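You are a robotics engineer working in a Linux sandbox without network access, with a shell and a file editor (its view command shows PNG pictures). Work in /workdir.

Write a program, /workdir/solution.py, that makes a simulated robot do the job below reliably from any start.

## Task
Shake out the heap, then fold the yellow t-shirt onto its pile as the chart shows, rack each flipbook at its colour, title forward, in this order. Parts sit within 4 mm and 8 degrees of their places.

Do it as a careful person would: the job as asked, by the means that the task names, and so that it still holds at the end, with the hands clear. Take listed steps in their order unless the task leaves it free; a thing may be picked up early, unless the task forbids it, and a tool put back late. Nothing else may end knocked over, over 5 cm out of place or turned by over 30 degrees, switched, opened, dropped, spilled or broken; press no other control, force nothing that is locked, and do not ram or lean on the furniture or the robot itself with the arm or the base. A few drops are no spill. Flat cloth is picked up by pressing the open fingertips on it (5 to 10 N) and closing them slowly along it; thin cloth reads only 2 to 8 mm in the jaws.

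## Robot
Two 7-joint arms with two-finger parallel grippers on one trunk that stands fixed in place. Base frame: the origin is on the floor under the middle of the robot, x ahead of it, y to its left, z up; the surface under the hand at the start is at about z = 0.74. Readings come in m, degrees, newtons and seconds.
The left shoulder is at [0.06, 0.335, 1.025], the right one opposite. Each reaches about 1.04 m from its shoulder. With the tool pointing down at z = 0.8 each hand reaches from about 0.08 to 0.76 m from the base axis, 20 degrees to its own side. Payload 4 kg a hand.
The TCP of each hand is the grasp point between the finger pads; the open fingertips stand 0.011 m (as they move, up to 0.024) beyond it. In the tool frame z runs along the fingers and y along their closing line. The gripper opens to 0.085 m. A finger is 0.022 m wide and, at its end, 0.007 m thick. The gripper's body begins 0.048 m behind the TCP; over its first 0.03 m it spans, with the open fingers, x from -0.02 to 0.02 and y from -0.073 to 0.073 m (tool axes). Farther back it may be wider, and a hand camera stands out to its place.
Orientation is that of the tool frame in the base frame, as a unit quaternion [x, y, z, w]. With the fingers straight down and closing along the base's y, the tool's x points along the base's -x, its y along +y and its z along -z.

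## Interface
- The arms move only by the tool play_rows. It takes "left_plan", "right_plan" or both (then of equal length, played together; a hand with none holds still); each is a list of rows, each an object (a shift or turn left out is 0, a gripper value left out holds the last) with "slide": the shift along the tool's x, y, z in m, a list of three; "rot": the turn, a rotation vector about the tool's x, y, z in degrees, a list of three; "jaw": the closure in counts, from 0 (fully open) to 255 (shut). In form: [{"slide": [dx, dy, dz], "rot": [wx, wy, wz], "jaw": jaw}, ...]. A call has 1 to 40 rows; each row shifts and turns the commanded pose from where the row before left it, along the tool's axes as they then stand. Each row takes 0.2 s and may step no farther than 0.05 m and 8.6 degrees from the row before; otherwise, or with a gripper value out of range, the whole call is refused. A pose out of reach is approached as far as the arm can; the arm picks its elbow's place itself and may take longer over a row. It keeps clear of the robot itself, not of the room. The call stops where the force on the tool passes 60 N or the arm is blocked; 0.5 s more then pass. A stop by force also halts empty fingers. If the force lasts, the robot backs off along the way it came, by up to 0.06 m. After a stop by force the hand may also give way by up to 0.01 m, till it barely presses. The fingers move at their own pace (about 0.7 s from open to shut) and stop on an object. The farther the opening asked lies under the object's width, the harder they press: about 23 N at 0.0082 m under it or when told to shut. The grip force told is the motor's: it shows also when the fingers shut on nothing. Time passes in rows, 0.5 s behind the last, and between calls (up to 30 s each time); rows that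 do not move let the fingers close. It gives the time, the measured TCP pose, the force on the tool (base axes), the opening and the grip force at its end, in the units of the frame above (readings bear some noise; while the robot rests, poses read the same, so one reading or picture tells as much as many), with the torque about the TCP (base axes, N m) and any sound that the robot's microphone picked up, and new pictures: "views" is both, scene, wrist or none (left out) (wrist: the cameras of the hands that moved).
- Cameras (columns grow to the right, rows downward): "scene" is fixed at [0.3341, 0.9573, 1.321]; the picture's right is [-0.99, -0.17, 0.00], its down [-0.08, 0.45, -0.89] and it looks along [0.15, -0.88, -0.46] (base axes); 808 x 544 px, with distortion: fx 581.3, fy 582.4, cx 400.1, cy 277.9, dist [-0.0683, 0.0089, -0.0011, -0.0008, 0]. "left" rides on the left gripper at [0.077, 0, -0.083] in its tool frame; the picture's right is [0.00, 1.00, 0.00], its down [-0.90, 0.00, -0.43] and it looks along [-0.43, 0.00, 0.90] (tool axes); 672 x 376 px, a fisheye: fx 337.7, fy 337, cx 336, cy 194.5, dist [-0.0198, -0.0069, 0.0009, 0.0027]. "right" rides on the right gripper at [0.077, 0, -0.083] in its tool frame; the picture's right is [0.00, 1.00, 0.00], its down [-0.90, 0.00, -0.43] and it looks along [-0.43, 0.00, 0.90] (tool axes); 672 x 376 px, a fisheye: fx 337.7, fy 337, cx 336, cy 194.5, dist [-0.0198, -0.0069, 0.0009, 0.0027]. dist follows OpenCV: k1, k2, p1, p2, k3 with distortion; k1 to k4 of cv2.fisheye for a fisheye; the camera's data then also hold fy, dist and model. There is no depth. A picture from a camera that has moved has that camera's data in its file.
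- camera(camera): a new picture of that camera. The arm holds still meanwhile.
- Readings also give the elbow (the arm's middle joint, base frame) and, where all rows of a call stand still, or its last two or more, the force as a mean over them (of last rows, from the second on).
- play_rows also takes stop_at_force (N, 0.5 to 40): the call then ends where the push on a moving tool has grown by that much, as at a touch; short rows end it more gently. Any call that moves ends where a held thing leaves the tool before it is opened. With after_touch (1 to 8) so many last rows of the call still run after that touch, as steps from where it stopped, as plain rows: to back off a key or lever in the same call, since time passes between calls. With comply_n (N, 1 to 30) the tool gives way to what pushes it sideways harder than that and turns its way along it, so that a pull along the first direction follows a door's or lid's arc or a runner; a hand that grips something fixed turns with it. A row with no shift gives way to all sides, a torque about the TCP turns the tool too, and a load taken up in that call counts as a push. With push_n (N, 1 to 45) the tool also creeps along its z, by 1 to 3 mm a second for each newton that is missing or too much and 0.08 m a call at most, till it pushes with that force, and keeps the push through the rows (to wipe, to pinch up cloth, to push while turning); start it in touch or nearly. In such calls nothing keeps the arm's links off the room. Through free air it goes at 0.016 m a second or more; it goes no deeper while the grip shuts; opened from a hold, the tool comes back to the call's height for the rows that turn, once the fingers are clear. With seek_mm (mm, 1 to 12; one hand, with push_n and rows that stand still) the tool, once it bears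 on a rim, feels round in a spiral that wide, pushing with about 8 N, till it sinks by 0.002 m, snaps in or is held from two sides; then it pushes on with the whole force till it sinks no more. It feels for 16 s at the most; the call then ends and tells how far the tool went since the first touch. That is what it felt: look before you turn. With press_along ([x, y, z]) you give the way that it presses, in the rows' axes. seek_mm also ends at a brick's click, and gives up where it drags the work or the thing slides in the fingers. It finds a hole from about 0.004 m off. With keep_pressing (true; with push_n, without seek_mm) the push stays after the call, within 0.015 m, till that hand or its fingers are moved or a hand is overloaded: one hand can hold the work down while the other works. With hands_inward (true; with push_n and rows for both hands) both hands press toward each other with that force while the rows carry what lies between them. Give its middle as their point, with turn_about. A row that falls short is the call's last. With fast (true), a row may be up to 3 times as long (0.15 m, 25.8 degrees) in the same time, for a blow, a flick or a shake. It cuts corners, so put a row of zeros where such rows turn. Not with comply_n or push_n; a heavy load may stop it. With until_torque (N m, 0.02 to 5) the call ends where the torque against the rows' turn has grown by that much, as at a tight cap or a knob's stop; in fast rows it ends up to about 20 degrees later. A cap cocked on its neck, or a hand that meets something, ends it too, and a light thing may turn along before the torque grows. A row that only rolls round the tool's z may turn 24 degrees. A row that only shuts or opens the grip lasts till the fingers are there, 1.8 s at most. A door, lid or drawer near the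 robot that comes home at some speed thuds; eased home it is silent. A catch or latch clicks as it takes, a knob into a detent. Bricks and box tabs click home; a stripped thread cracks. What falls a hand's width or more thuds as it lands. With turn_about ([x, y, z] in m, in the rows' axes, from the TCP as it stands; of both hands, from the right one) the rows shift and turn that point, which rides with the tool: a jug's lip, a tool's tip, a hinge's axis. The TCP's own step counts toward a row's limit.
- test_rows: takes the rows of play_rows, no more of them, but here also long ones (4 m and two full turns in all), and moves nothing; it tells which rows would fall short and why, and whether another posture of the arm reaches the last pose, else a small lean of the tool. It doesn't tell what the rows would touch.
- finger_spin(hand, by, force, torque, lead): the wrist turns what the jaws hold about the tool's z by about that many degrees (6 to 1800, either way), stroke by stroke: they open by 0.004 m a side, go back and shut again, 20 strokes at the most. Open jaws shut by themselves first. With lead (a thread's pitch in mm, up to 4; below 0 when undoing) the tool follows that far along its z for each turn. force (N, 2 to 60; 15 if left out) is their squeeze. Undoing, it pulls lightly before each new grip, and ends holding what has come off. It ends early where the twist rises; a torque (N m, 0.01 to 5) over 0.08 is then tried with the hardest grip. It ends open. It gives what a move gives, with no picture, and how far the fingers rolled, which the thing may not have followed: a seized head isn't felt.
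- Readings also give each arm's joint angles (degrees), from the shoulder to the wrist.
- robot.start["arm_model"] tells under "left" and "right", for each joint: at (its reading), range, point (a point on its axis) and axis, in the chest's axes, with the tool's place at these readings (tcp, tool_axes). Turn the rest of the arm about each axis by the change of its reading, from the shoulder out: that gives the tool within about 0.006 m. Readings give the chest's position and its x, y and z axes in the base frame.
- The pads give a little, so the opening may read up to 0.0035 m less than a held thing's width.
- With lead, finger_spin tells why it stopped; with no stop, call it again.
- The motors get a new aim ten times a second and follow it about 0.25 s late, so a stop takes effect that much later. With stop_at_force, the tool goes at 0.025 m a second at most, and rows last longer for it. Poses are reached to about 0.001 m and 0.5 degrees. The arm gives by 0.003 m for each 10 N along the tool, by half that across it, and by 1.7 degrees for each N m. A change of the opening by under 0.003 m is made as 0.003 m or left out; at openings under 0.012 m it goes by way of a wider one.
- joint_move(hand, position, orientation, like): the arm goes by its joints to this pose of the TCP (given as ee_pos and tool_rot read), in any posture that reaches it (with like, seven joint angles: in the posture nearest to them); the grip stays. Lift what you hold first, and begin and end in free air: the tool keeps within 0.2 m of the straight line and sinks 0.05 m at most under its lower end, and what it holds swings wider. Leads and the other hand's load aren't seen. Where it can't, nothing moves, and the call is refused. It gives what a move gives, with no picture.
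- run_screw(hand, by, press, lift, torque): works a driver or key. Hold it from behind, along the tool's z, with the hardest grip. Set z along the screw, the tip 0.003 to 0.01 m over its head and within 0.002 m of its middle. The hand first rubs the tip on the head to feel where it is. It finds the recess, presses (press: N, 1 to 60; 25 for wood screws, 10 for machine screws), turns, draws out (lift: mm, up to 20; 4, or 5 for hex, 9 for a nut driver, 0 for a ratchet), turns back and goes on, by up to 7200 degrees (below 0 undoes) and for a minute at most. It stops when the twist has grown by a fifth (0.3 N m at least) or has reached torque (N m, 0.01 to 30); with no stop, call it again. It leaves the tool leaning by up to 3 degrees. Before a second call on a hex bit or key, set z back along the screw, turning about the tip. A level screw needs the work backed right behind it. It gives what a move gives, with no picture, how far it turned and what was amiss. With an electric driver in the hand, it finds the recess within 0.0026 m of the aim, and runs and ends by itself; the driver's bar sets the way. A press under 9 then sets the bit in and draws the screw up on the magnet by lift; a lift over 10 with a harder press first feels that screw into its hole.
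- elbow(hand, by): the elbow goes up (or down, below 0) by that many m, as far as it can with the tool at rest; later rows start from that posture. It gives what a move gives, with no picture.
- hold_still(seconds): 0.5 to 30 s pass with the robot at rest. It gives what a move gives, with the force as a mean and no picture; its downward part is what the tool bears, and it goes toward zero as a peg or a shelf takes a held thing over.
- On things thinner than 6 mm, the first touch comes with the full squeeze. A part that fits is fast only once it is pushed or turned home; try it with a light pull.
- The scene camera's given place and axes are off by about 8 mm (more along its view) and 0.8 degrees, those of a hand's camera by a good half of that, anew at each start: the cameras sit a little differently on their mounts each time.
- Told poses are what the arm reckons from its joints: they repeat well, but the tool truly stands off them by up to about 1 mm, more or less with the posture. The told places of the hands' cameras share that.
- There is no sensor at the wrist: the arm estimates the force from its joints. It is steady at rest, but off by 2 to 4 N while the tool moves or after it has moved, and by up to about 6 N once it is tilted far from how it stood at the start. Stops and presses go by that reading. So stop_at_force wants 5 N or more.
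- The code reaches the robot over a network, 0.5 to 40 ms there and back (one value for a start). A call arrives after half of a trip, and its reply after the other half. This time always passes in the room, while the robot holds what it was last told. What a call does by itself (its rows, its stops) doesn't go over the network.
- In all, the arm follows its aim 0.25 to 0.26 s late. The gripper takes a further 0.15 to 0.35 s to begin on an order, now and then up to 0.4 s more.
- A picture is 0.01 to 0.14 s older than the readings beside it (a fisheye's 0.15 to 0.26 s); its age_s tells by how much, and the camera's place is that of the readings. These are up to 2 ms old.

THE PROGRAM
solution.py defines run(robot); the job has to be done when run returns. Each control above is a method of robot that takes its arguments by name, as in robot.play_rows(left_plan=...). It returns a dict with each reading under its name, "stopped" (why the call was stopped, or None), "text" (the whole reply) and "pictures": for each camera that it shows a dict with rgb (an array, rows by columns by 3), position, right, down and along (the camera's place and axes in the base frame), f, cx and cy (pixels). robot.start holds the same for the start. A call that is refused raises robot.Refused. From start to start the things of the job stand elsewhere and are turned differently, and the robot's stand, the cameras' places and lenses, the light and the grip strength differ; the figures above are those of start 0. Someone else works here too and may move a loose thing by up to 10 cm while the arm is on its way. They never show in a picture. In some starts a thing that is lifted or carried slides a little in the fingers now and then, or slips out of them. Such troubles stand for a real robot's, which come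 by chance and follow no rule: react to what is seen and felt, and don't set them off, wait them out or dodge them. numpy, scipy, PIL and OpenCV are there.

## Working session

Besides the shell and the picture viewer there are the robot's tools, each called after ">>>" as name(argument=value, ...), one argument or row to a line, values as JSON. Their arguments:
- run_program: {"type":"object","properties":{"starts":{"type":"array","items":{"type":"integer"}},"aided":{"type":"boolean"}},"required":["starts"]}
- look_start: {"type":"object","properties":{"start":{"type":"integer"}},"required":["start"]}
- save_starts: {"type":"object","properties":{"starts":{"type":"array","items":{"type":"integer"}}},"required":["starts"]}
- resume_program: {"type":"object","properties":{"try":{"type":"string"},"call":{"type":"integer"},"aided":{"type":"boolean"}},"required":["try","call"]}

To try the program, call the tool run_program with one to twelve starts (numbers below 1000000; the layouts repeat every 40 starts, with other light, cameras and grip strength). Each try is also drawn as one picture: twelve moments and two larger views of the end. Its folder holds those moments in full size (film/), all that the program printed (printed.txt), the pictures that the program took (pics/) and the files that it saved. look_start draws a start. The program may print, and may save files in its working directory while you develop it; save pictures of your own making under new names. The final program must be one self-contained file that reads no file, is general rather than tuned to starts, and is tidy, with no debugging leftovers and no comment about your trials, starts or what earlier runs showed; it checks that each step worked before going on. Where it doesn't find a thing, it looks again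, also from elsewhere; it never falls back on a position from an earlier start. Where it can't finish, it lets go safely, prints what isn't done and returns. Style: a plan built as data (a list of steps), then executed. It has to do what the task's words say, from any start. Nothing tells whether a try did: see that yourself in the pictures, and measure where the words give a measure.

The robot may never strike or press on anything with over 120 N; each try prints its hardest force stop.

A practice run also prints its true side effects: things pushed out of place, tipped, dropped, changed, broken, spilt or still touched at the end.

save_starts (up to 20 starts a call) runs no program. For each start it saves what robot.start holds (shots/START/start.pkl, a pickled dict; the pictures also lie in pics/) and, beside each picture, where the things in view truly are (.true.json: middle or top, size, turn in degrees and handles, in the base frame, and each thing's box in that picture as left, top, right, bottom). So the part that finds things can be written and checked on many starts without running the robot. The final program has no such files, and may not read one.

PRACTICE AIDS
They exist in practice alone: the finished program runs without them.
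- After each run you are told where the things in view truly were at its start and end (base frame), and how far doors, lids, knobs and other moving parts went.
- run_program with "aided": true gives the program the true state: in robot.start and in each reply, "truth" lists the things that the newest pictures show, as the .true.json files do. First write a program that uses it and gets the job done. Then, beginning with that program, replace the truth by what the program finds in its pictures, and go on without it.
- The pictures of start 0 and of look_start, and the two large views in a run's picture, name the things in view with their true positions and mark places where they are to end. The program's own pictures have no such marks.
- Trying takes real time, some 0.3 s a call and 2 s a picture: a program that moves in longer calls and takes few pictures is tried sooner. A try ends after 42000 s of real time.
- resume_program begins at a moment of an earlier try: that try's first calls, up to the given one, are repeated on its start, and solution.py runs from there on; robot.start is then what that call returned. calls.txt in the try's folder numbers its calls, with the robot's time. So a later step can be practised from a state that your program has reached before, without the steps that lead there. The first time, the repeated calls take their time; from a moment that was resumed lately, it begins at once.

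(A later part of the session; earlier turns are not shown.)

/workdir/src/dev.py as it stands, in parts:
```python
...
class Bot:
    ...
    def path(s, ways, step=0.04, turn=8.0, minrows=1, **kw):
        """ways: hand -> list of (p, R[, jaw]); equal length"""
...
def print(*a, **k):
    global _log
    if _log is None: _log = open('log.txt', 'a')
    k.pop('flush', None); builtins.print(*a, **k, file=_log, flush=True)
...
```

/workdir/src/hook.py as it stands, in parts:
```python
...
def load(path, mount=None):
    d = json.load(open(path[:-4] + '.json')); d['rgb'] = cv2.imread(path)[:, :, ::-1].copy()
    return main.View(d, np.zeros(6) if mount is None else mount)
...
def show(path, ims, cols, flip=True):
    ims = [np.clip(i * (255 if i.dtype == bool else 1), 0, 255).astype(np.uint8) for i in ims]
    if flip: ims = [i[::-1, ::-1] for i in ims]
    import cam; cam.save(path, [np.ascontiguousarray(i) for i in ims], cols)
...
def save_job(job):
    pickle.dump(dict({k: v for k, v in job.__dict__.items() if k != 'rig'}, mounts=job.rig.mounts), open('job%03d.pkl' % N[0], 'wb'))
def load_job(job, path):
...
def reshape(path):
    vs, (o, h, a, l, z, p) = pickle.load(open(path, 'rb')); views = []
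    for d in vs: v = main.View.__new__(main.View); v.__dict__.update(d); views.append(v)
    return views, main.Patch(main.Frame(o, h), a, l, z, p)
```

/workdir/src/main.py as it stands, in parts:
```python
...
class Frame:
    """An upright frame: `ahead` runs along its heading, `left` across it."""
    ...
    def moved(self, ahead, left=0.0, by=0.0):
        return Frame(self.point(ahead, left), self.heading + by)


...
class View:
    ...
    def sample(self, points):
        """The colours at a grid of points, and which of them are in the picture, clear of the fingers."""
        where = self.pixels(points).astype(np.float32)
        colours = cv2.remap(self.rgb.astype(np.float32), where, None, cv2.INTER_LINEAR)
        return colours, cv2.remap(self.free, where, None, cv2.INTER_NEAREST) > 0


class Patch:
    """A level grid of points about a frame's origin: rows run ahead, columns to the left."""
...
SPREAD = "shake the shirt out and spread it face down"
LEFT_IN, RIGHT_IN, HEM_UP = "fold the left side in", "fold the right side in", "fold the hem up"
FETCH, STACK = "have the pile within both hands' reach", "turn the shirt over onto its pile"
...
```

View /workdir/tmp/m.png

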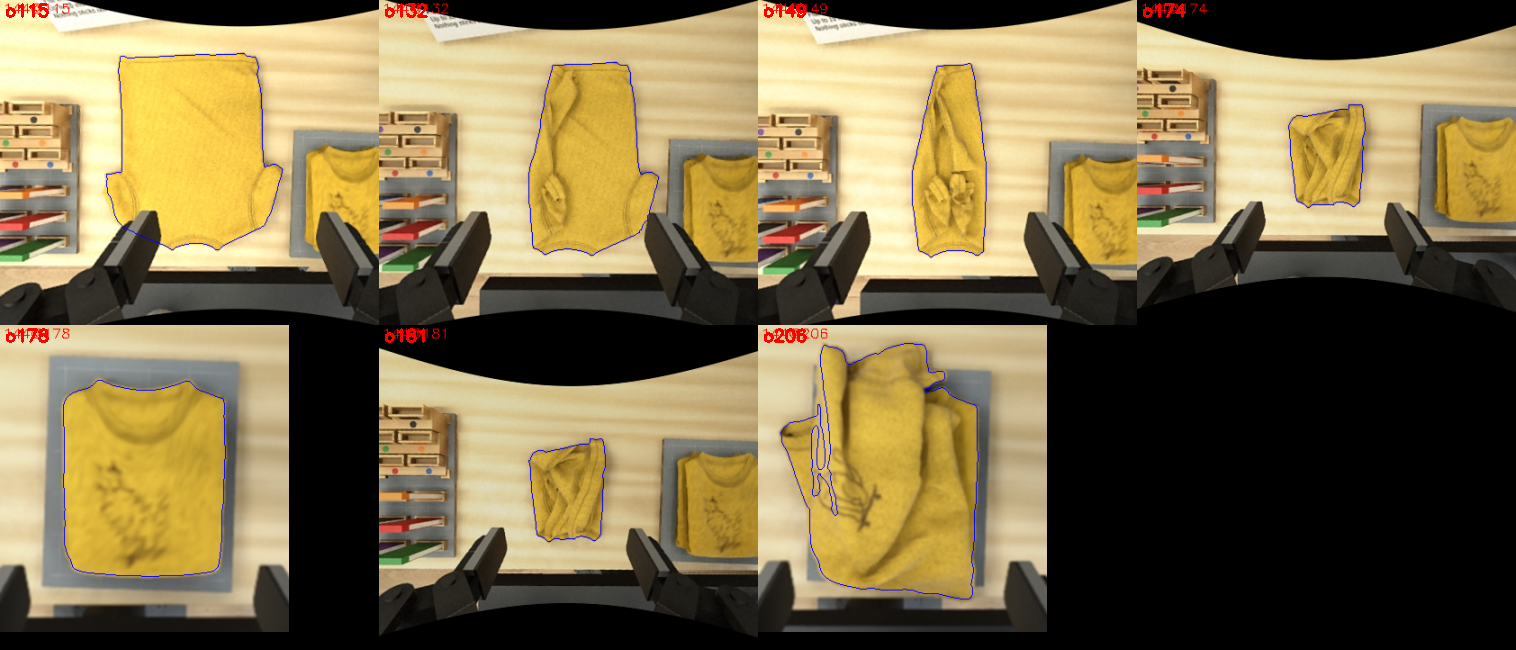

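View /workdir/tmp/m2.png

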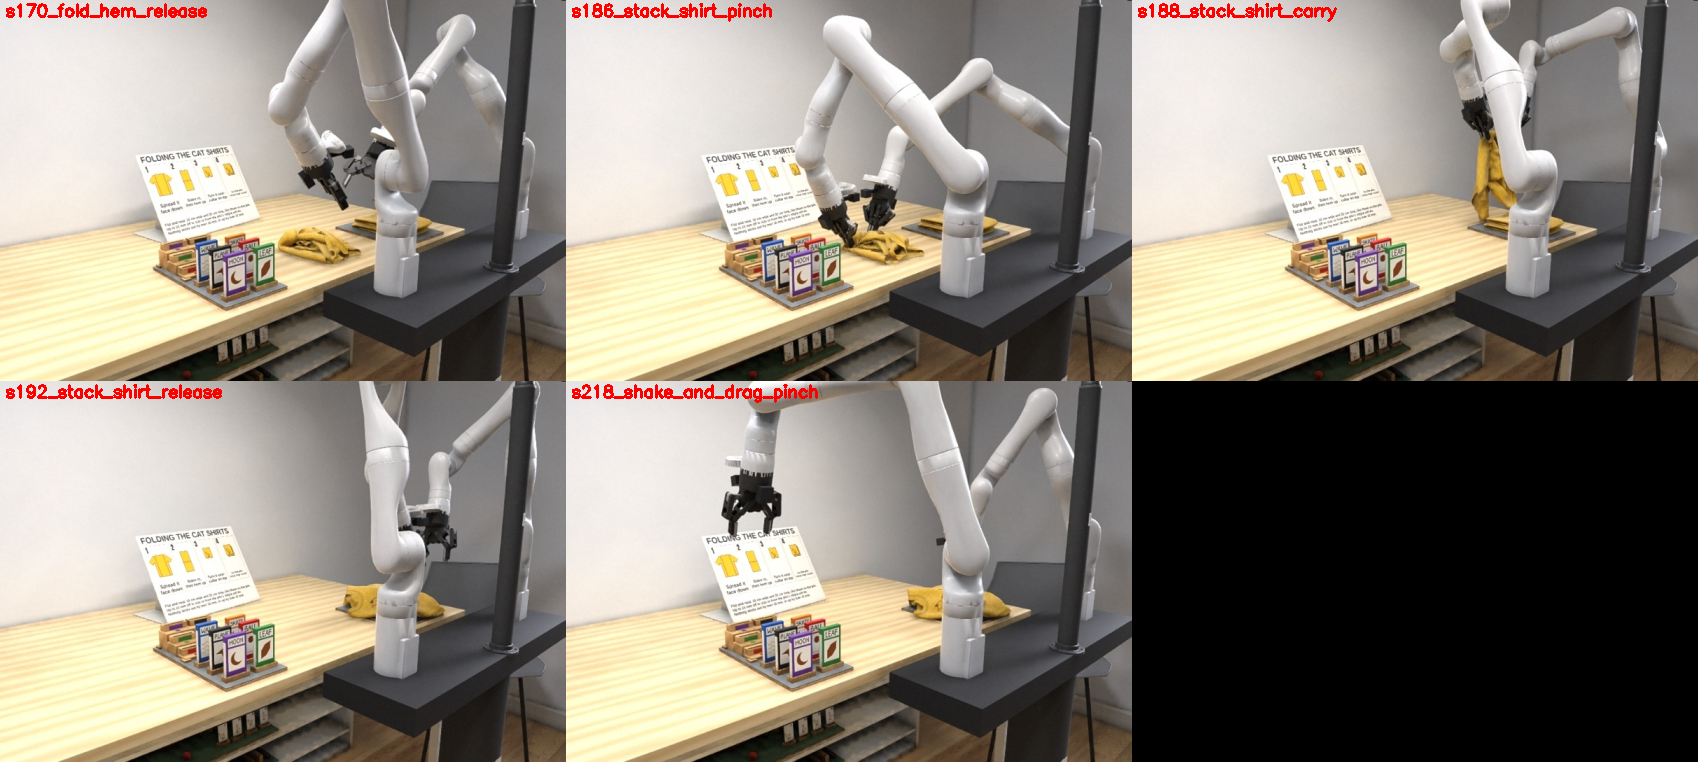

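```bash
cd /workdir; cat > tmp/t42.py <<'E'
import sys,glob,re,os
for run in sys.argv[1:]:
    for d in sorted(glob.glob(f'/workdir/runs/{run}_start*'), key=lambda d:int(d.split('start')[-1])):
        s=int(d.split('start')[-1]); cur=[]
        for l in open(d+'/log.txt'):
            if l.startswith('side grips'):
                g=re.findall(r'\(([-\d.e]+), (-?\d+)\)', l.replace('np.float64(','').replace('),','),')); 
                g=re.findall(r'-?\d+\.?\d*', l.replace('np.float64',''))
                cur.append('g(%3d %2d,%3d %2d)'%tuple(round(float(x)) for x in g))
            elif l.startswith('edges'):
                v=re.findall(r'-?\d+\.?\d*', l); cur.append('['+' '.join('%3d'%round(1000*float(x)) for x in v[2:7])+']')
            elif l.startswith('packet'):
                v=[float(x) for x in re.findall(r'-?\d+\.?\d*(?:e-?\d+)?', l)]; cur.append('P %d %d %.2f'%(v[-3]*1000,v[-2]*1000,v[-1]))
            elif l.startswith('stacked'):
                v=[float(x) for x in re.findall(r'-?\d+\.?\d*(?:e-?\d+)?', l)]; cur.append('S '+' '.join('%d'%abs(1000*x) for x in (v[0],v[2],v[3],v[1])))
                print(run,'%3d %2d'%(s,s%40),' '.join(cur)); cur=[]
        if cur: print(run,'%3d %2d'%(s,s%40),' '.join(cur))
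E
python3 tmp/t42.py 030 033 037
```

```text
030 122  2 g(-23 20, 21 15) [ 89  91  84  68  61] g( 20 11,-20 33) [ 83  84  84  74  61] P 215 177 0.93 S 121 117 95 96
030 128  8 g(-17 20, 23 15) [ 79  81  83  78  67] g( 22 20,-18 29) [ 76  78  81  70  57] P 226 166 0.89 S 131 119 85 85
030 135 15 g(-21 20, 19 38) [ 81  83  81  65  48] g( 19 20,-37 50) [ 74  76  79  68  52] P 212 166 0.92 S 122 116 91 85
030 136 16 g(-21 20, 19 19) [ 91  87  85  61  44] g( 18 20,-22 34) [ 76  77  72  65  52] P 209 165 0.92 S 127 111 85 94
030 137 17 g(-21 20, 19 21) [ 93  90  85  71  50] g( 19 20,-21 33) [ 91  86  80  69  55] P 212 178 0.91 S 117 119 94 96
030 139 19 g(-20 20, 20 20) [ 90  88  81  64  50] g( 19 20,-37 55) [ 84  88  90  90  80] P 211 180 0.92 S 112 121 108 95
030 140 20 g(-22 20, 18 29) [ 85  81  80  68  54] g(-48 40,  8 25) [ 88  82  75  68  59] P 215 168 0.90 S 123 111 88 109
030 150 30 g(-20 20, 20 15) [ 89  87  86  68  55] g( 20 18,-20 34) [ 87  87  81  71  57] P 217 172 0.93 S 124 116 92 90
030 151 31 g(-21 20, 19 32) [ 83  82  86  77  67] g(-46 40,  8 25) [ 86  80  76  70  62] P 215 166 0.93 S 124 110 85 105
030 154 34 g(-20 20, 20 15) [ 94  82  81  59  47] g( 19 20,-29 47) [ 98  89  79  70  64] P 214 188 0.85 S 121 115 89 99
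030 155 35 g(-19 20, 29 41) [ 85  85  78  67  53] g( 20 20,-20 28) [ 94  91  91  84  77] P 209 180 0.92 S 127 121 97 111
030 157 37 g( 71 49,-11 25) [ 93  84  67  61  48] g( 40 20,-21 15) [ 85  86  89  83  68] P 211 171 0.92 S 116 118 85 95
033 200  0 g(-19 20, 21 33) [ 82  84  85  82  73] g( 21 20,-19 20) [ 87  87  81  73  56] P 216 174 0.91 S 118 103 97 86
033 201  1 g(-20 20, 28 45) [ 79  83  82  72  55] g( 18 20,-30 42) [ 85  86  81  70  58] P 206 172 0.94 S 116 112 94 87
033 203  3 g(-21 20, 19 20) [ 92  83  85  80  66] g( 19 20,-21 32) [ 94  93  88  77  58] P 208 183 0.92 S 119 110 97 89
033 205  5 g(-20 20, 20 35) [ 94  92  84  68  54] g( 20 20,-20 35) [ 82  83  79  70  56] P 205 174 0.93 S 111 109 95 96
033 206  6 g(-22 20, 18 19) [ 94  92  85  70  51] g( 18 20,-22 20) [ 94  95  89  73  63] P 206 189 0.93 S 115 109 104 96
033 207  7 g(-20 20, 20 15) [ 78  75  77  62  49] g( 19 18,-21 27) [ 84  84  83  69  58] P 205 170 0.92 S 113 112 89 85
033 209  9 g(-24 20, 20 15) [ 93  91  80  68  54] g( 20  9,-20 35) [ 88  88  85  73  58] P 206 178 0.93 S 105 111 90 95
033 213 13 g(-20 20, 20 20) [ 83  83  78  60  45] g( 18 20,-22 34) [ 79  80  81  69  55] P 204 165 0.94 S 115 109 110 89
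033 222 22 g(-21 20, 19 30) [ 92  82  89  79  74] g( 18 20,-22 22) [ 98  88  80  69  57] P 213 192 0.90 S 119 104 91 92
033 223 23 g(-21 20, 19 23) [ 90  91  87  70  50] g( 18 20,-22 29) [ 88  89  90  86  75] P 216 187 0.88 S 119 106 109 98
033 226 26 g(-20 20, 20 33) [ 86  82  79  63  45] g( 20 20,-20 36) [ 95  91  83  71  61] P 231 216 0.80 g(-14 20, 26 33) [ 88  88  81  61  45] g( 25 20,-15 35) [ 88  87  82  62  51] P 211 172 0.91 S 114 111 86 106
033 227 27 g(-19 20, 21 22) [ 84  84  81  65  55] g( 20 20,-20 33) [ 87  89  88  80  69] P 210 174 0.94 S 110 122 103 84
037 124  4 g(-21 20, 19 15) [ 85  87  83  67  55] g( 19 18,-29 38) [ 84  85  84  81  69] P 207 176 0.92 S 112 118 92 89
037 124  4 g(-22 20, 18 15) [ 84  83  82  64  48] g( 17 19,-31 39) [ 81  81  77  63  51] P 207 166 0.94 S 106 119 90 91
037 130 10 g(-19 20, 21 19) [ 90  86  84  64  42] g( 20 20,-20 33) [ 85  84  75  61  44] P 207 179 0.93 S 121 114 96 92
037 130 10 g(-19 20, 21 20) [ 87  86  85  59  31] g( 21 20,-19 31) [ 87  92  91  85  67] P 210 180 0.91 S 125 110 107 99
037 130 10 g(-20 20, 20 20) [ 90  86  85  69  36] g( 20 20,-20 34) [ 86  82  80  65  53]
037 132 12 g(-20 20, 20 20) [ 93  88  85  72  53] g( 19 20,-21 16) [ 85  83  78  72  62] P 216 175 0.92 S 122 101 97 92
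037 132 12 g(-19 20, 21 21) [ 88  82  78  65  53] g( 20 20,-20 18) [ 85  85  83  74  62] P 202 173 0.91 S 113 115 94 100
037 138 18 g(-27 20, 21 15) [ 89  85  85  71  41] g(-64 58, 10 25) [ 70  56  52  64  51] P 226 164 0.89 S 131 123 87 85
037 138 18 g(-30 20, 24 15) [ 87  90  88  68  52] g(-64 62, 14 25) [ 89  74  57  50  37] P 196 179 0.85 S 111 112 86 100
037 144 24 g(-18  9, 38 54) [ 83  86  78  56  32] g( 32 20,-19 15) [ 73  77  79  73  63] P 226 170 0.84 S 134 150 135 84
037 148 28 g(-21 20, 19 39) [ 85  84  82  68  54] g( 19 20,-21 31) [ 84  85  80  71  56] P 205 170 0.93 S 116 115 98 85
037 148 28 g(-20 20, 20 38) [ 86  85  81  74  54] g( 19 20,-21 34) [ 88  90  87  76  63] P 216 175 0.94 S 115 107 93 88
037 149 29 g(-20 20, 20 15) [ 87  82  83  70  53] g( 19 20,-37 48) g(-20 20, 20 15) [ 95  86  82  67  49] g( 19 20,-37 48) [ 89  94  92  87  78] P 212 187 0.90 S 121 117 100 94
037 149 29 g(-17 20, 23 15) [ 78  81  84  69  56] g( 22 20,-26 48) [ 81  80  85  86  79] P 209 173 0.89 S 109 127 101 85
037 152 32 g(-20 20, 20 17) [ 95  95  83  65  52] g( 20 20,-20 19) [ 95  94  92  83  69] P 206 194 0.91 S 111 112 103 104
037 152 32 g(-16 20, 24 15) [ 87  87  81  64  50] g( 23 20,-17 21) [ 88  96  79  67  57] P 205 190 0.87 S 110 117 99 87
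037 156 36 g(-19 20, 21 23) [ 90  92  90  70  48] g( 20 20,-20 31) [ 86  85  80  67  52] P 205 179 0.94 S 116 109 92 96
037 156 36 g(-19 20, 21 23) [ 92  88  83  64  43] g( 20 20,-20 32) [ 92  87  76  62  51] P 206 185 0.90 S 118 111 92 93
037 158 38 g(-20 20, 20 20) [ 89  86  80  63  48] g( 19 20,-21 34) [ 88  85  79  70  57] P 206 176 0.93 S 111 116 91 94
037 158 38 g(-17 20, 23 20) [ 92  90  84  66  48] g( 22 20,-18 35) [ 89  89  82  73  61] P 206 178 0.93 S 111 115 89 89
037 159 39 g(-21 12, 19 23) [ 90  84  82  65  48] g( 18 20,-22 15) [ 93  88  80  64  46] P 212 185 0.89 S 117 101 87 90
037 178 18 g(-28 20, 21 15) [100  81  80  65  52] g(-64 59, 11 25) [ 77  71  63  66  71] P 206 172 0.88 S 114 112 92 88
```

```bash
cd /workdir; d=runs/037_start144; awk '/STEP fold the hem up/,/STEP have/' $d/log.txt | grep -v TRUTH | cut -c1-170 | head -70; python3 - <<'E'
import cv2,numpy as np,sys
sys.path.insert(0,'/workdir/src')
import hook, main
d='/workdir/runs/037_start144/'
ims=[]
for n in (132,152,174):
    vs,p=hook.reshape(d+'v%03d.pkl'%n)
    P=main.Patch(main.Frame(np.array([0.45,0.26,0]),0),0.25,0.18,0.75,0.0008)
    ims.append(vs[-1].sample(P.points)[0])
hook.show('/workdir/tmp/m.png',ims,3)
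ims=[]
for f in ('s123_fold_over_pinch','s125_fold_over_carry','s128_fold_over_release','s165_fold_hem_pinch','s167_fold_hem_carry','s170_fold_hem_release'):
    im=cv2.imread(d+f+'.jpg')[200:420,250:600]; ims.append(cv2.resize(im,None,fx=1.5,fy=1.5,interpolation=cv2.INTER_CUBIC))
cv2.imwrite('/workdir/tmp/m2.png',np.vstack([np.hstack(ims[:3]),np.hstack(ims[3:])]))
E
```

```text
STEP fold the hem up 149
150 joint_move  travel<look_down<observe<look_at_shirt<fold_hem t 277.6 real 1  
       l [0.4053 0.2629 1.1313] F [0.3, -0.7, 0.4] op 0.0851 0.1 q [17, -12, 0, 107, 8, 62, -20]
151 hold_still  settle<look_down<observe<look_at_shirt<fold_hem t 278.7 real 1  
152 camera left look<look_down<observe<look_at_shirt<fold_hem t 278.7 real 1  
153 joint_move  travel<pinch<fold_hem<execute<run t 285.8 real 5  
       l [0.6424 0.3038 0.9134] F [0.4, -2.1, 1.9] op 0.0851 0.0 q [-14, 33, 0, 103, -62, 37, 106]
154 joint_move  travel<pinch<fold_hem<execute<run t 289.3 real 3  
       r [0.6465 0.204  0.9142] F [1.3, 0.5, -0.4] op 0.0851 0.2 q [40, 49, -1, 69, -10, 22, 15]
155 play_rows  follow<pinch<fold_hem<execute<run t 290.8 real 10  
       l [0.6427 0.3041 0.7701] F [1.3, -1.2, 7.0] op 0.043 0.6 q [-22, 51, -12, 106, -89, 25, 143]
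       r [0.6473 0.2043 0.7685] F [0.3, 0.0, 1.5] op 0.043 0.2 q [38, 62, -6, 72, -10, 6, 18]
156 play_rows  jaws<pinch<fold_hem<execute<run t 292.3 real 36  
       l [0.6428 0.3021 0.7706] F [0.1, -3.4, 7.2] op 0.0021 26.7 q [-22, 51, -12, 106, -89, 25, 143]
       r [0.6466 0.2038 0.767 ] F [0.1, 1.4, 1.6] op 0.0 21.5 q [37, 62, -6, 73, -9, 6, 18]
157 play_rows  follow<press_and_pinch<pinch<fold_hem<execute t 293.8 real 37  
       r [0.6463 0.2042 0.7681] F [0.6, 0.9, 0.0] op 0.0441 0.1 q [38, 62, -5, 72, -9, 6, 18]
158 play_rows  press_and_pinch<pinch<fold_hem<execute<run t 295.9 real 55  
       r [0.6471 0.2067 0.7667] F [-1.2, 0.8, 6.9] op 0.0 22.0 q [38, 62, -6, 72, -9, 6, 18]
159 play_rows  follow<move<press_and_pinch<pinch<fold_hem t 296.8 real 22  
       r [0.6465 0.2043 0.7793] F [0.2, 0.1, 0.5] op 0.0 22.2 q [38, 61, -5, 72, -9, 7, 18]
160 play_rows  jaws<press_and_pinch<pinch<fold_hem<execute t 297.5 real 20  
       r [0.6466 0.2044 0.7798] F [0.4, 0.0, 0.5] op 0.0 21.8 q [38, 61, -5, 72, -9, 7, 18]
161 play_rows  follow<press_and_pinch<pinch<fold_hem<execute t 298.6 real 26  
       r [0.6469 0.2046 0.7671] F [0.6, 0.1, 0.9] op 0.0448 0.0 q [38, 62, -5, 72, -9, 6, 18]
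162 play_rows  press_and_pinch<pinch<fold_hem<execute<run t 300.7 real 61  
       r [0.6468 0.2077 0.7673] F [-1.9, 1.8, 6.3] op 0.0021 27.1 q [38, 62, -6, 72, -9, 5, 18]
163 play_rows  follow<move<press_and_pinch<pinch<fold_hem t 301.6 real 26  
       r [0.6466 0.2058 0.7799] F [-0.9, 1.6, -0.4] op 0.0021 26.4 q [38, 61, -5, 72, -9, 8, 17]
164 play_rows  jaws<press_and_pinch<pinch<fold_hem<execute t 302.3 real 21  
       r [0.6469 0.2056 0.78  ] F [-0.8, 1.6, -0.5] op 0.0021 26.9 q [38, 61, -5, 72, -9, 8, 17]
165 camera scene fold_hem<execute<run t 302.3 real 1  
166 play_rows  follow<carry<fold_hem<execute<run t 306.0 real 91  
       l [0.2837 0.3143 0.7922] F [1.9, -2.6, 1.6] op 0.0018 26.8 q [-64, 46, -32, 138, -24, 26, 176]
       r [0.2868 0.2061 0.7931] F [0.3, 1.2, 0.6] op 0.0021 26.7 q [39, 48, -26, 115, 14, -14, 57]
167 camera scene fold_hem<execute<run t 306.0 real 2  
168 play_rows  jaws<release<fold_hem<execute<run t 307.2 real 27  
       l [0.2837 0.3143 0.7923] F [2.0, -2.7, 1.5] op 0.0269 0.1 q [-64, 46, -32, 138, -24, 26, 176]
       r [0.2875 0.2072 0.7934] F [0.1, 1.6, 0.7] op 0.0269 0.0 q [39, 48, -26, 114, 14, -14, 57]
169 play_rows  follow<release<fold_hem<execute<run t 310.2 real 30  
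       l [0.2634 0.3137 0.9316] F [1.3, -0.7, 2.6] op 0.0847 0.0 q [-93, 26, -64, 133, -15, 53, 155]
       r [0.2672 0.2055 0.9325] F [0.7, 1.3, -0.8] op 0.0847 0.1 q [33, 31, -37, 112, 10, 6, 53]
170 camera scene fold_hem<execute<run t 310.2 real 1  
171 joint_move  travel<park<observe<look_at_shirt<look_at_packet t 315.6 real 5  
       r [ 0.4467 -0.1104  1.0639] F [-0.2, 1.0, -1.9] op 0.0847 0.2 q [35, 10, 0, 94, 10, 64, -39]
172 joint_move  travel<look_down<observe<look_at_shirt<look_at_packet t 326.1 real 10  
       l [0.3156 0.2596 1.0319] F [0.6, -1.2, 1.9] op 0.0847 0.0 q [32, -22, 2, 131, 18, 50, -39]
173 hold_still  settle<look_down<observe<look_at_shirt<look_at_packet t 327.1 real 1  
174 camera left look<look_down<observe<look_at_shirt<look_at_packet t 327.1 real 1  
STEP have the pile within both hands' reach 174
```

View /workdir/tmp/m.png

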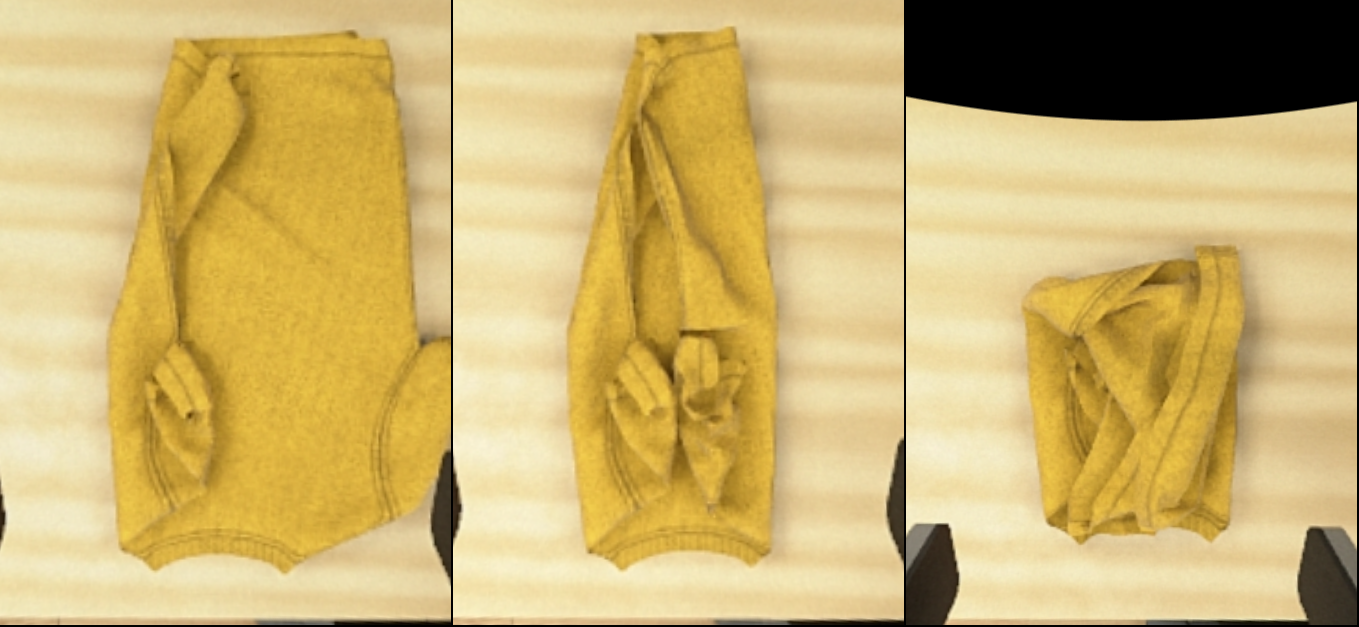

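View /workdir/tmp/m2.png

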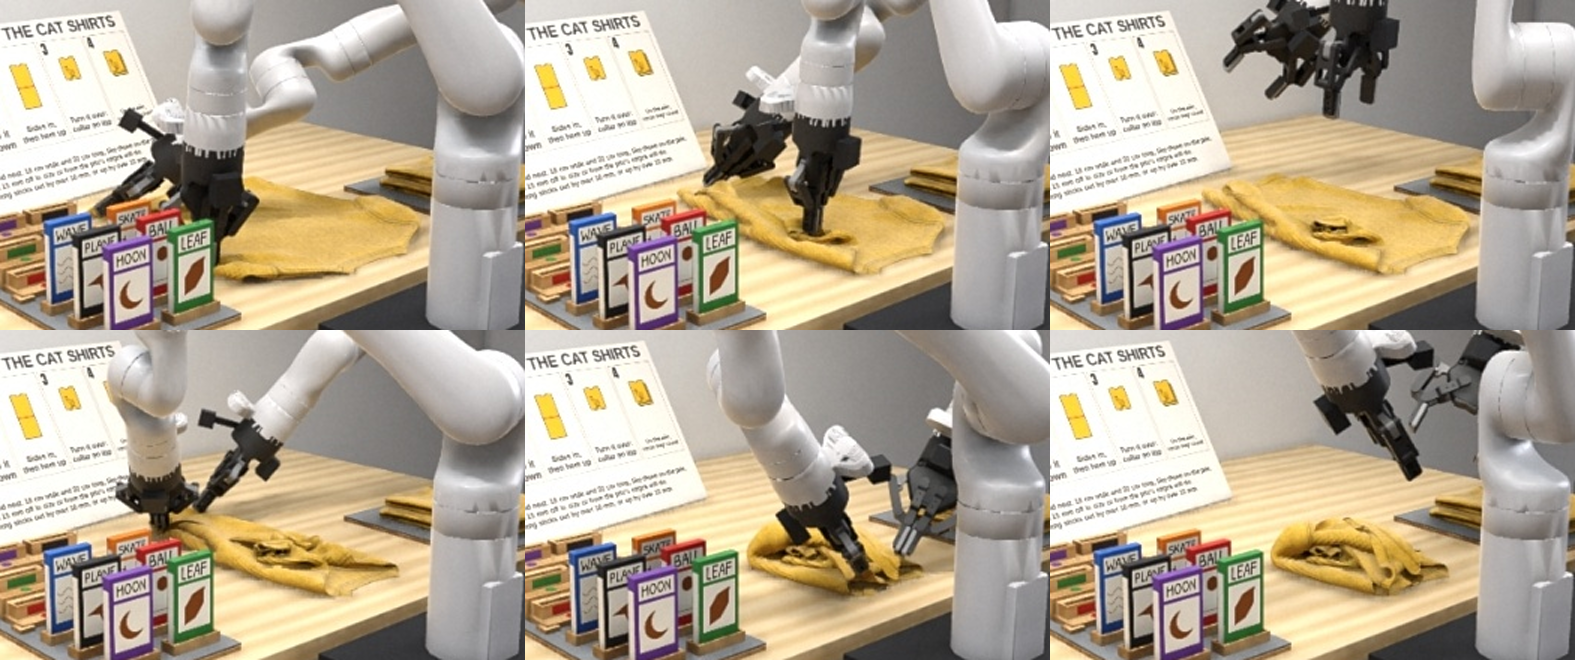

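```bash
cd /workdir; cat > tmp/t43.py <<'E'
import sys,glob,re,os
for run in sys.argv[1:]:
    for d in sorted(glob.glob(f'/workdir/runs/{run}_start*'), key=lambda d:int(d.split('start')[-1])):
        s=int(d.split('start')[-1]); cur=[]; L=open(d+'/log.txt').read().split('\n')
        def ops(i):
            o=[]
            for k in (1,2):
                m=re.match(r'\s+([lr]) \[(.*?)\] F \[(.*?)\] op (\S+) (\S+)',L[i+k])
                if m: o.append('%s%.1f/%d(%d)'%(m[1],1000*float(m[4]),float(m[5]),float(m[3].split(',')[2])))
            return ' '.join(o)
        for i,l in enumerate(L):
            if l.startswith('edges'):
                v=re.findall(r'-?\d+\.?\d*', l); cur.append('%3d'%round(1000*float(v[6])))
            elif 'jaws<pinch<fold_hem' in l: cur.append('H '+ops(i))
            elif 'jaws<press_and_pinch<pinch<fold_hem' in l: cur.append('again '+ops(i))
            elif 'follow<carry<fold_hem' in l: cur.append('> '+ops(i))
            elif 'jaws<pinch<stack_shirt' in l: cur.append('F '+ops(i))
            elif l.startswith('packet'):
                v=[float(x) for x in re.findall(r'-?\d+\.?\d*(?:e-?\d+)?', l)]; cur.append('P %d %d %.2f'%(v[-3]*1000,v[-2]*1000,v[-1]))
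            elif l.startswith('stacked'):
                v=[float(x) for x in re.findall(r'-?\d+\.?\d*(?:e-?\d+)?', l)]; cur.append('S '+' '.join('%d'%abs(1000*x) for x in (v[0],v[2],v[3],v[1])))
                print(run,'%3d'%s,' '.join(cur)); cur=[]
        if cur: print(run,'%3d'%s,' '.join(cur))
E
python3 tmp/t43.py 030 033 037
```

```text
030 122  61  61 H l2.4/29(3) r4.1/30(2) > l2.4/29(0) r3.7/30(-1) P 215 177 0.93 F l6.5/30(5) r7.5/29(9) S 121 117 95 96
030 128  67  57 H l2.3/38(2) r1.6/38(9) > l2.3/38(0) r1.6/38(3) P 226 166 0.89 F l6.5/37(4) r6.8/37(14) S 131 119 85 85
030 135  48  52 H l3.2/40(2) r2.7/40(3) > l2.7/39(1) r2.7/39(2) P 212 166 0.92 F l6.0/39(6) r7.2/40(11) S 122 116 91 85
030 136  44  52 H l2.3/36(3) r2.7/36(1) > l2.1/35(2) r2.7/36(0) P 209 165 0.92 F l7.6/36(6) r6.7/35(8) S 127 111 85 94
030 137  50  55 H l3.2/24(3) r3.2/25(5) > l3.2/25(1) r3.2/25(1) P 212 178 0.91 F l8.0/23(9) r7.2/24(8) S 117 119 94 96
030 139  50  80 H l3.5/25(4) r2.0/25(2) > l3.5/25(1) r2.0/25(0) P 211 180 0.92 F l5.3/26(8) r6.7/26(6) S 112 121 108 95
030 140  54  59 H l2.4/40(2) r2.9/39(1) > l2.4/39(-1) r2.4/39(1) P 215 168 0.90 F l6.5/39(6) r4.8/40(7) S 123 111 88 109
030 150  55  57 H l3.6/21(7) r4.0/22(4) > l3.6/22(2) r3.6/21(1) P 217 172 0.93 F l7.2/21(9) r7.6/22(8) S 124 116 92 90
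030 151  67  62 H l2.4/25(3) r2.4/25(4) > l2.4/25(2) r2.4/25(1) P 215 166 0.93 F l6.0/25(6) r8.0/25(8) S 124 110 85 105
030 154  47  64 H l3.3/22(2) r2.9/22(4) > l3.3/22(0) r2.9/23(0) P 214 188 0.85 F l7.3/23(6) r7.3/23(10) S 121 115 89 99
030 155  53  77 H l3.5/35(2) r1.6/35(3) > l3.5/35(0) r1.6/35(3) P 209 180 0.92 F l5.1/35(10) r5.5/35(5) S 127 121 97 111
030 157  48  68 H l3.8/32(6) r3.8/5(4) > l3.5/32(-2) r2.8/32(3) P 211 171 0.92 F l5.6/33(11) r5.9/33(7) S 116 118 85 95
033 200  73  56 H l3.6/6(-1) r3.6/20(4) > l3.2/6(1) r3.6/20(0) P 216 174 0.91 F l6.5/20(9) r9.2/20(9) S 118 103 97 86
033 201  55  58 H l4.0/21(2) r3.6/3(4) > l3.6/21(0) r3.2/2(1) P 206 172 0.94 F l8.3/21(9) r7.2/21(10) S 116 112 94 87
033 203  66  58 H l2.7/34(0) r2.3/34(4) > l2.7/34(0) r2.3/33(-1) P 208 183 0.92 F l6.2/34(5) r6.6/33(6) S 119 110 97 89
033 205  54  56 H l3.3/35(5) r3.0/34(1) > l3.3/34(1) r3.0/35(-1) P 205 174 0.93 F l6.7/34(10) r5.9/34(5) S 111 109 95 96
033 206  51  63 H l2.0/40(2) r2.7/41(3) > l1.7/40(1) r2.7/40(0) P 206 189 0.93 F l6.5/40(10) r5.4/41(6) S 115 109 104 96
033 207  49  58 H l2.5/27(0) r3.2/27(0) > l2.5/27(-1) r3.2/27(0) P 205 170 0.92 F l7.2/27(4) r6.1/27(9) S 113 112 89 85
033 209  54  58 H l3.3/29(3) r2.1/29(4) > l3.3/30(1) r2.1/30(0) P 206 178 0.93 F l6.9/29(8) r6.0/30(10) S 105 111 90 95
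033 213  45  55 H l3.2/38(1) r2.0/37(4) > l2.8/38(-1) r2.0/37(0) P 204 165 0.94 F l6.0/37(6) r6.4/37(6) S 115 109 110 89
033 222  74  57 H l2.5/37(3) r2.8/36(1) > l2.5/36(4) r2.8/36(0) P 213 192 0.90 F l6.8/36(8) r5.6/36(4) S 119 104 91 92
033 223  50  75 H l4.0/17(0) r2.4/22(6) > l3.6/15(0) r2.4/22(0) P 216 187 0.88 F l7.2/22(7) r6.4/23(7) S 119 106 109 98
033 226  45  61 H l2.2/29(3) r2.9/29(2) > l1.4/29(1) r2.9/29(-2) P 231 216 0.80  45  51 H l0.0/24(5) r2.2/29(0) again l2.2/29(0) > l1.4/29(0) r1.4/29(-1) P 211 172 0.91 F l6.1/30(8) r6.1/29(3) S 114 111 86 106
033 227  55  69 H l3.2/25(2) r2.8/25(5) > l2.8/25(0) r2.8/24(2) P 210 174 0.94 F l6.8/24(8) r6.0/24(10) S 110 122 103 84
037 124  55  69 H l3.6/20(3) r3.2/20(2) > l3.6/20(0) r3.2/20(0) P 207 176 0.92 F l6.8/21(7) r7.1/21(13) S 112 118 92 89
037 124  48  51 H l3.2/20(0) r2.7/20(3) > l3.2/20(0) r2.7/20(1) P 207 166 0.94 F l6.5/20(8) r6.8/20(13) S 106 119 90 91
037 130  42  44 H l0.0/29(0) r1.5/41(2) again l1.5/40(-2) > l1.5/40(-2) r1.5/40(0) P 207 179 0.93 F l6.5/40(4) r6.5/40(6) S 121 114 96 92
037 130  31  67 H l1.5/40(0) r0.0/33(2) again r1.5/40(0) > l1.5/40(-2) r1.5/40(0) P 210 180 0.91 F l5.5/40(7) r6.5/40(7) S 125 110 107 99
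037 130  36  53 H l1.5/38(0) r0.0/30(2) again r0.0/32(0) again r1.3/40(-1) > l1.5/38(-3) r0.0/33(-1)
037 132  53  62 H l2.1/36(6) r3.2/36(1) > l2.1/36(2) r3.2/37(0) P 216 175 0.92 F l6.5/37(12) r6.8/36(6) S 122 101 97 92
037 132  53  62 H l2.9/36(6) r3.2/16(1) > l3.2/37(1) r3.2/16(0) P 202 173 0.91 F l5.1/37(11) r5.5/36(5) S 113 115 94 100
037 138  41  51 H l1.7/38(1) r1.1/39(2) > l0.8/38(-1) r0.8/38(0) P 226 164 0.89 F l6.7/33(3) r6.4/38(6) S 131 123 87 85
037 138  52  37 H l0.0/30(0) r1.7/35(3) again l2.0/38(-1) > l1.7/38(0) r0.8/31(0) P 196 179 0.85 F l7.3/38(2) r5.9/39(8) S 111 112 86 100
037 144  32  63 H l2.1/26(7) r0.0/21(1) again r0.0/21(0) again r2.1/26(0) > l1.8/26(1) r2.1/26(0) P 226 170 0.84 F l6.6/26(9) r3.2/26(4) S 134 150 135 84
037 148  54  56 H l3.2/32(3) r3.2/33(4) > l2.9/32(0) r3.2/32(0) P 205 170 0.93 F l7.0/32(7) r6.7/33(10) S 116 115 98 85
037 148  54  63 H l3.5/33(1) r4.8/33(1) > l3.5/32(2) r4.5/32(0) P 216 175 0.94 F l5.1/32(8) r6.1/33(10) S 115 107 93 88
037 149  53  49  78 H l3.2/23(4) r2.9/5(0) > l3.2/22(0) r2.5/4(0) P 212 187 0.90 F l6.5/22(8) r6.8/23(4) S 121 117 100 94
037 149  56  79 H l3.6/22(3) r2.9/23(0) > l3.6/22(1) r2.9/22(0) P 209 173 0.89 F l7.2/22(7) r6.5/23(5) S 109 127 101 85
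037 152  52  69 H l3.3/31(4) r2.2/29(3) > l3.3/30(0) r1.9/29(0) P 206 194 0.91 F l5.9/30(9) r5.9/31(9) S 111 112 103 104
037 152  50  57 H l3.3/30(1) r3.3/30(3) > l3.3/31(0) r3.3/30(0) P 205 190 0.87 F l6.3/30(8) r5.6/31(5) S 110 117 99 87
037 156  48  52 H l3.2/38(5) r2.9/38(4) > l2.9/38(0) r2.9/38(1) P 205 179 0.94 F l7.2/38(8) r6.4/38(9) S 116 109 92 96
037 156  43  51 H l2.4/38(4) r1.9/38(3) > l1.9/38(0) r1.6/39(3) P 206 185 0.90 F l6.4/39(8) r5.6/38(7) S 118 111 92 93
037 158  48  57 H l3.1/27(4) r2.3/27(3) > l3.1/28(0) r2.3/28(-1) P 206 176 0.93 F l6.5/27(10) r6.5/27(8) S 111 116 91 94
037 158  48  61 H l2.3/28(3) r3.9/27(1) > l2.3/27(1) r3.9/28(0) P 206 178 0.93 F l7.3/27(7) r7.3/27(7) S 111 115 89 89
037 159  48  46 H l4.0/41(5) r3.2/40(3) > l3.6/40(1) r2.9/40(0) P 212 185 0.89 F l6.5/40(13) r6.1/40(12) S 117 101 87 90
037 178  52  71 H l2.3/29(3) r2.0/28(1) > l2.0/29(0) r1.7/29(-1) P 206 172 0.88 F l5.9/29(4) r5.9/28(7) S 114 112 92 88
```

```bash
cd /workdir; cat > tmp/t44.py <<'E'
"""run start -> orthos at each fold step (first round): spread, left in, right in, packet, stack"""
import sys,glob,re,pickle,numpy as np,cv2
sys.path.insert(0,'/workdir/src')
import hook, main
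ims=[]
for a in sys.argv[1:]:
    run,s,*r=a.split(':'); r=int(r[0]) if r else 0
    d=f'/workdir/runs/{run}_start{s}/'
    steps=[(l[5:].rsplit(' ',1)[0],int(l.split()[-1])) for l in open(d+'log.txt') if l.startswith('STEP')]
    idx=[i for i,(n,_) in enumerate(steps) if n.startswith('fold the left')][r]
    have=sorted(int(f[-7:-4]) for f in glob.glob(d+'v???.pkl'))
    job=pickle.load(open(d+'job%03d.pkl'%steps[idx][1],'rb')); fr=job['shirt']
    for k in range(4):
        if idx+k>=len(steps): ims.append(np.zeros_like(ims[-1])); continue
        n=max(h for h in have if h<=steps[idx+k][1])
        vs,p=hook.reshape(d+'v%03d.pkl'%n)
        P=main.Patch(fr.moved(0.21),0.235,0.2 if k<2 else 0.13,0.75,0.00125)
        im=np.clip(vs[-1].sample(P.points)[0],0,255).astype(np.uint8)[::-1,::-1].copy()
        c=im.shape[1]//2
        for o in (-0.086,0,0.086): im[::6,c+int(o/0.00125)]=(0,0,255)
        cv2.putText(im,f'{s}@{n}',(3,14),0,0.5,(255,0,0),1); ims.append(im)
rows=[np.hstack(ims[i:i+4]) for i in range(0,len(ims),4)]
cv2.imwrite('/workdir/tmp/m.png',np.vstack(rows)[:,:,::-1])
E
python3 tmp/t44.py 037:138 037:178 037:130:2
```

```text
(no output)
```

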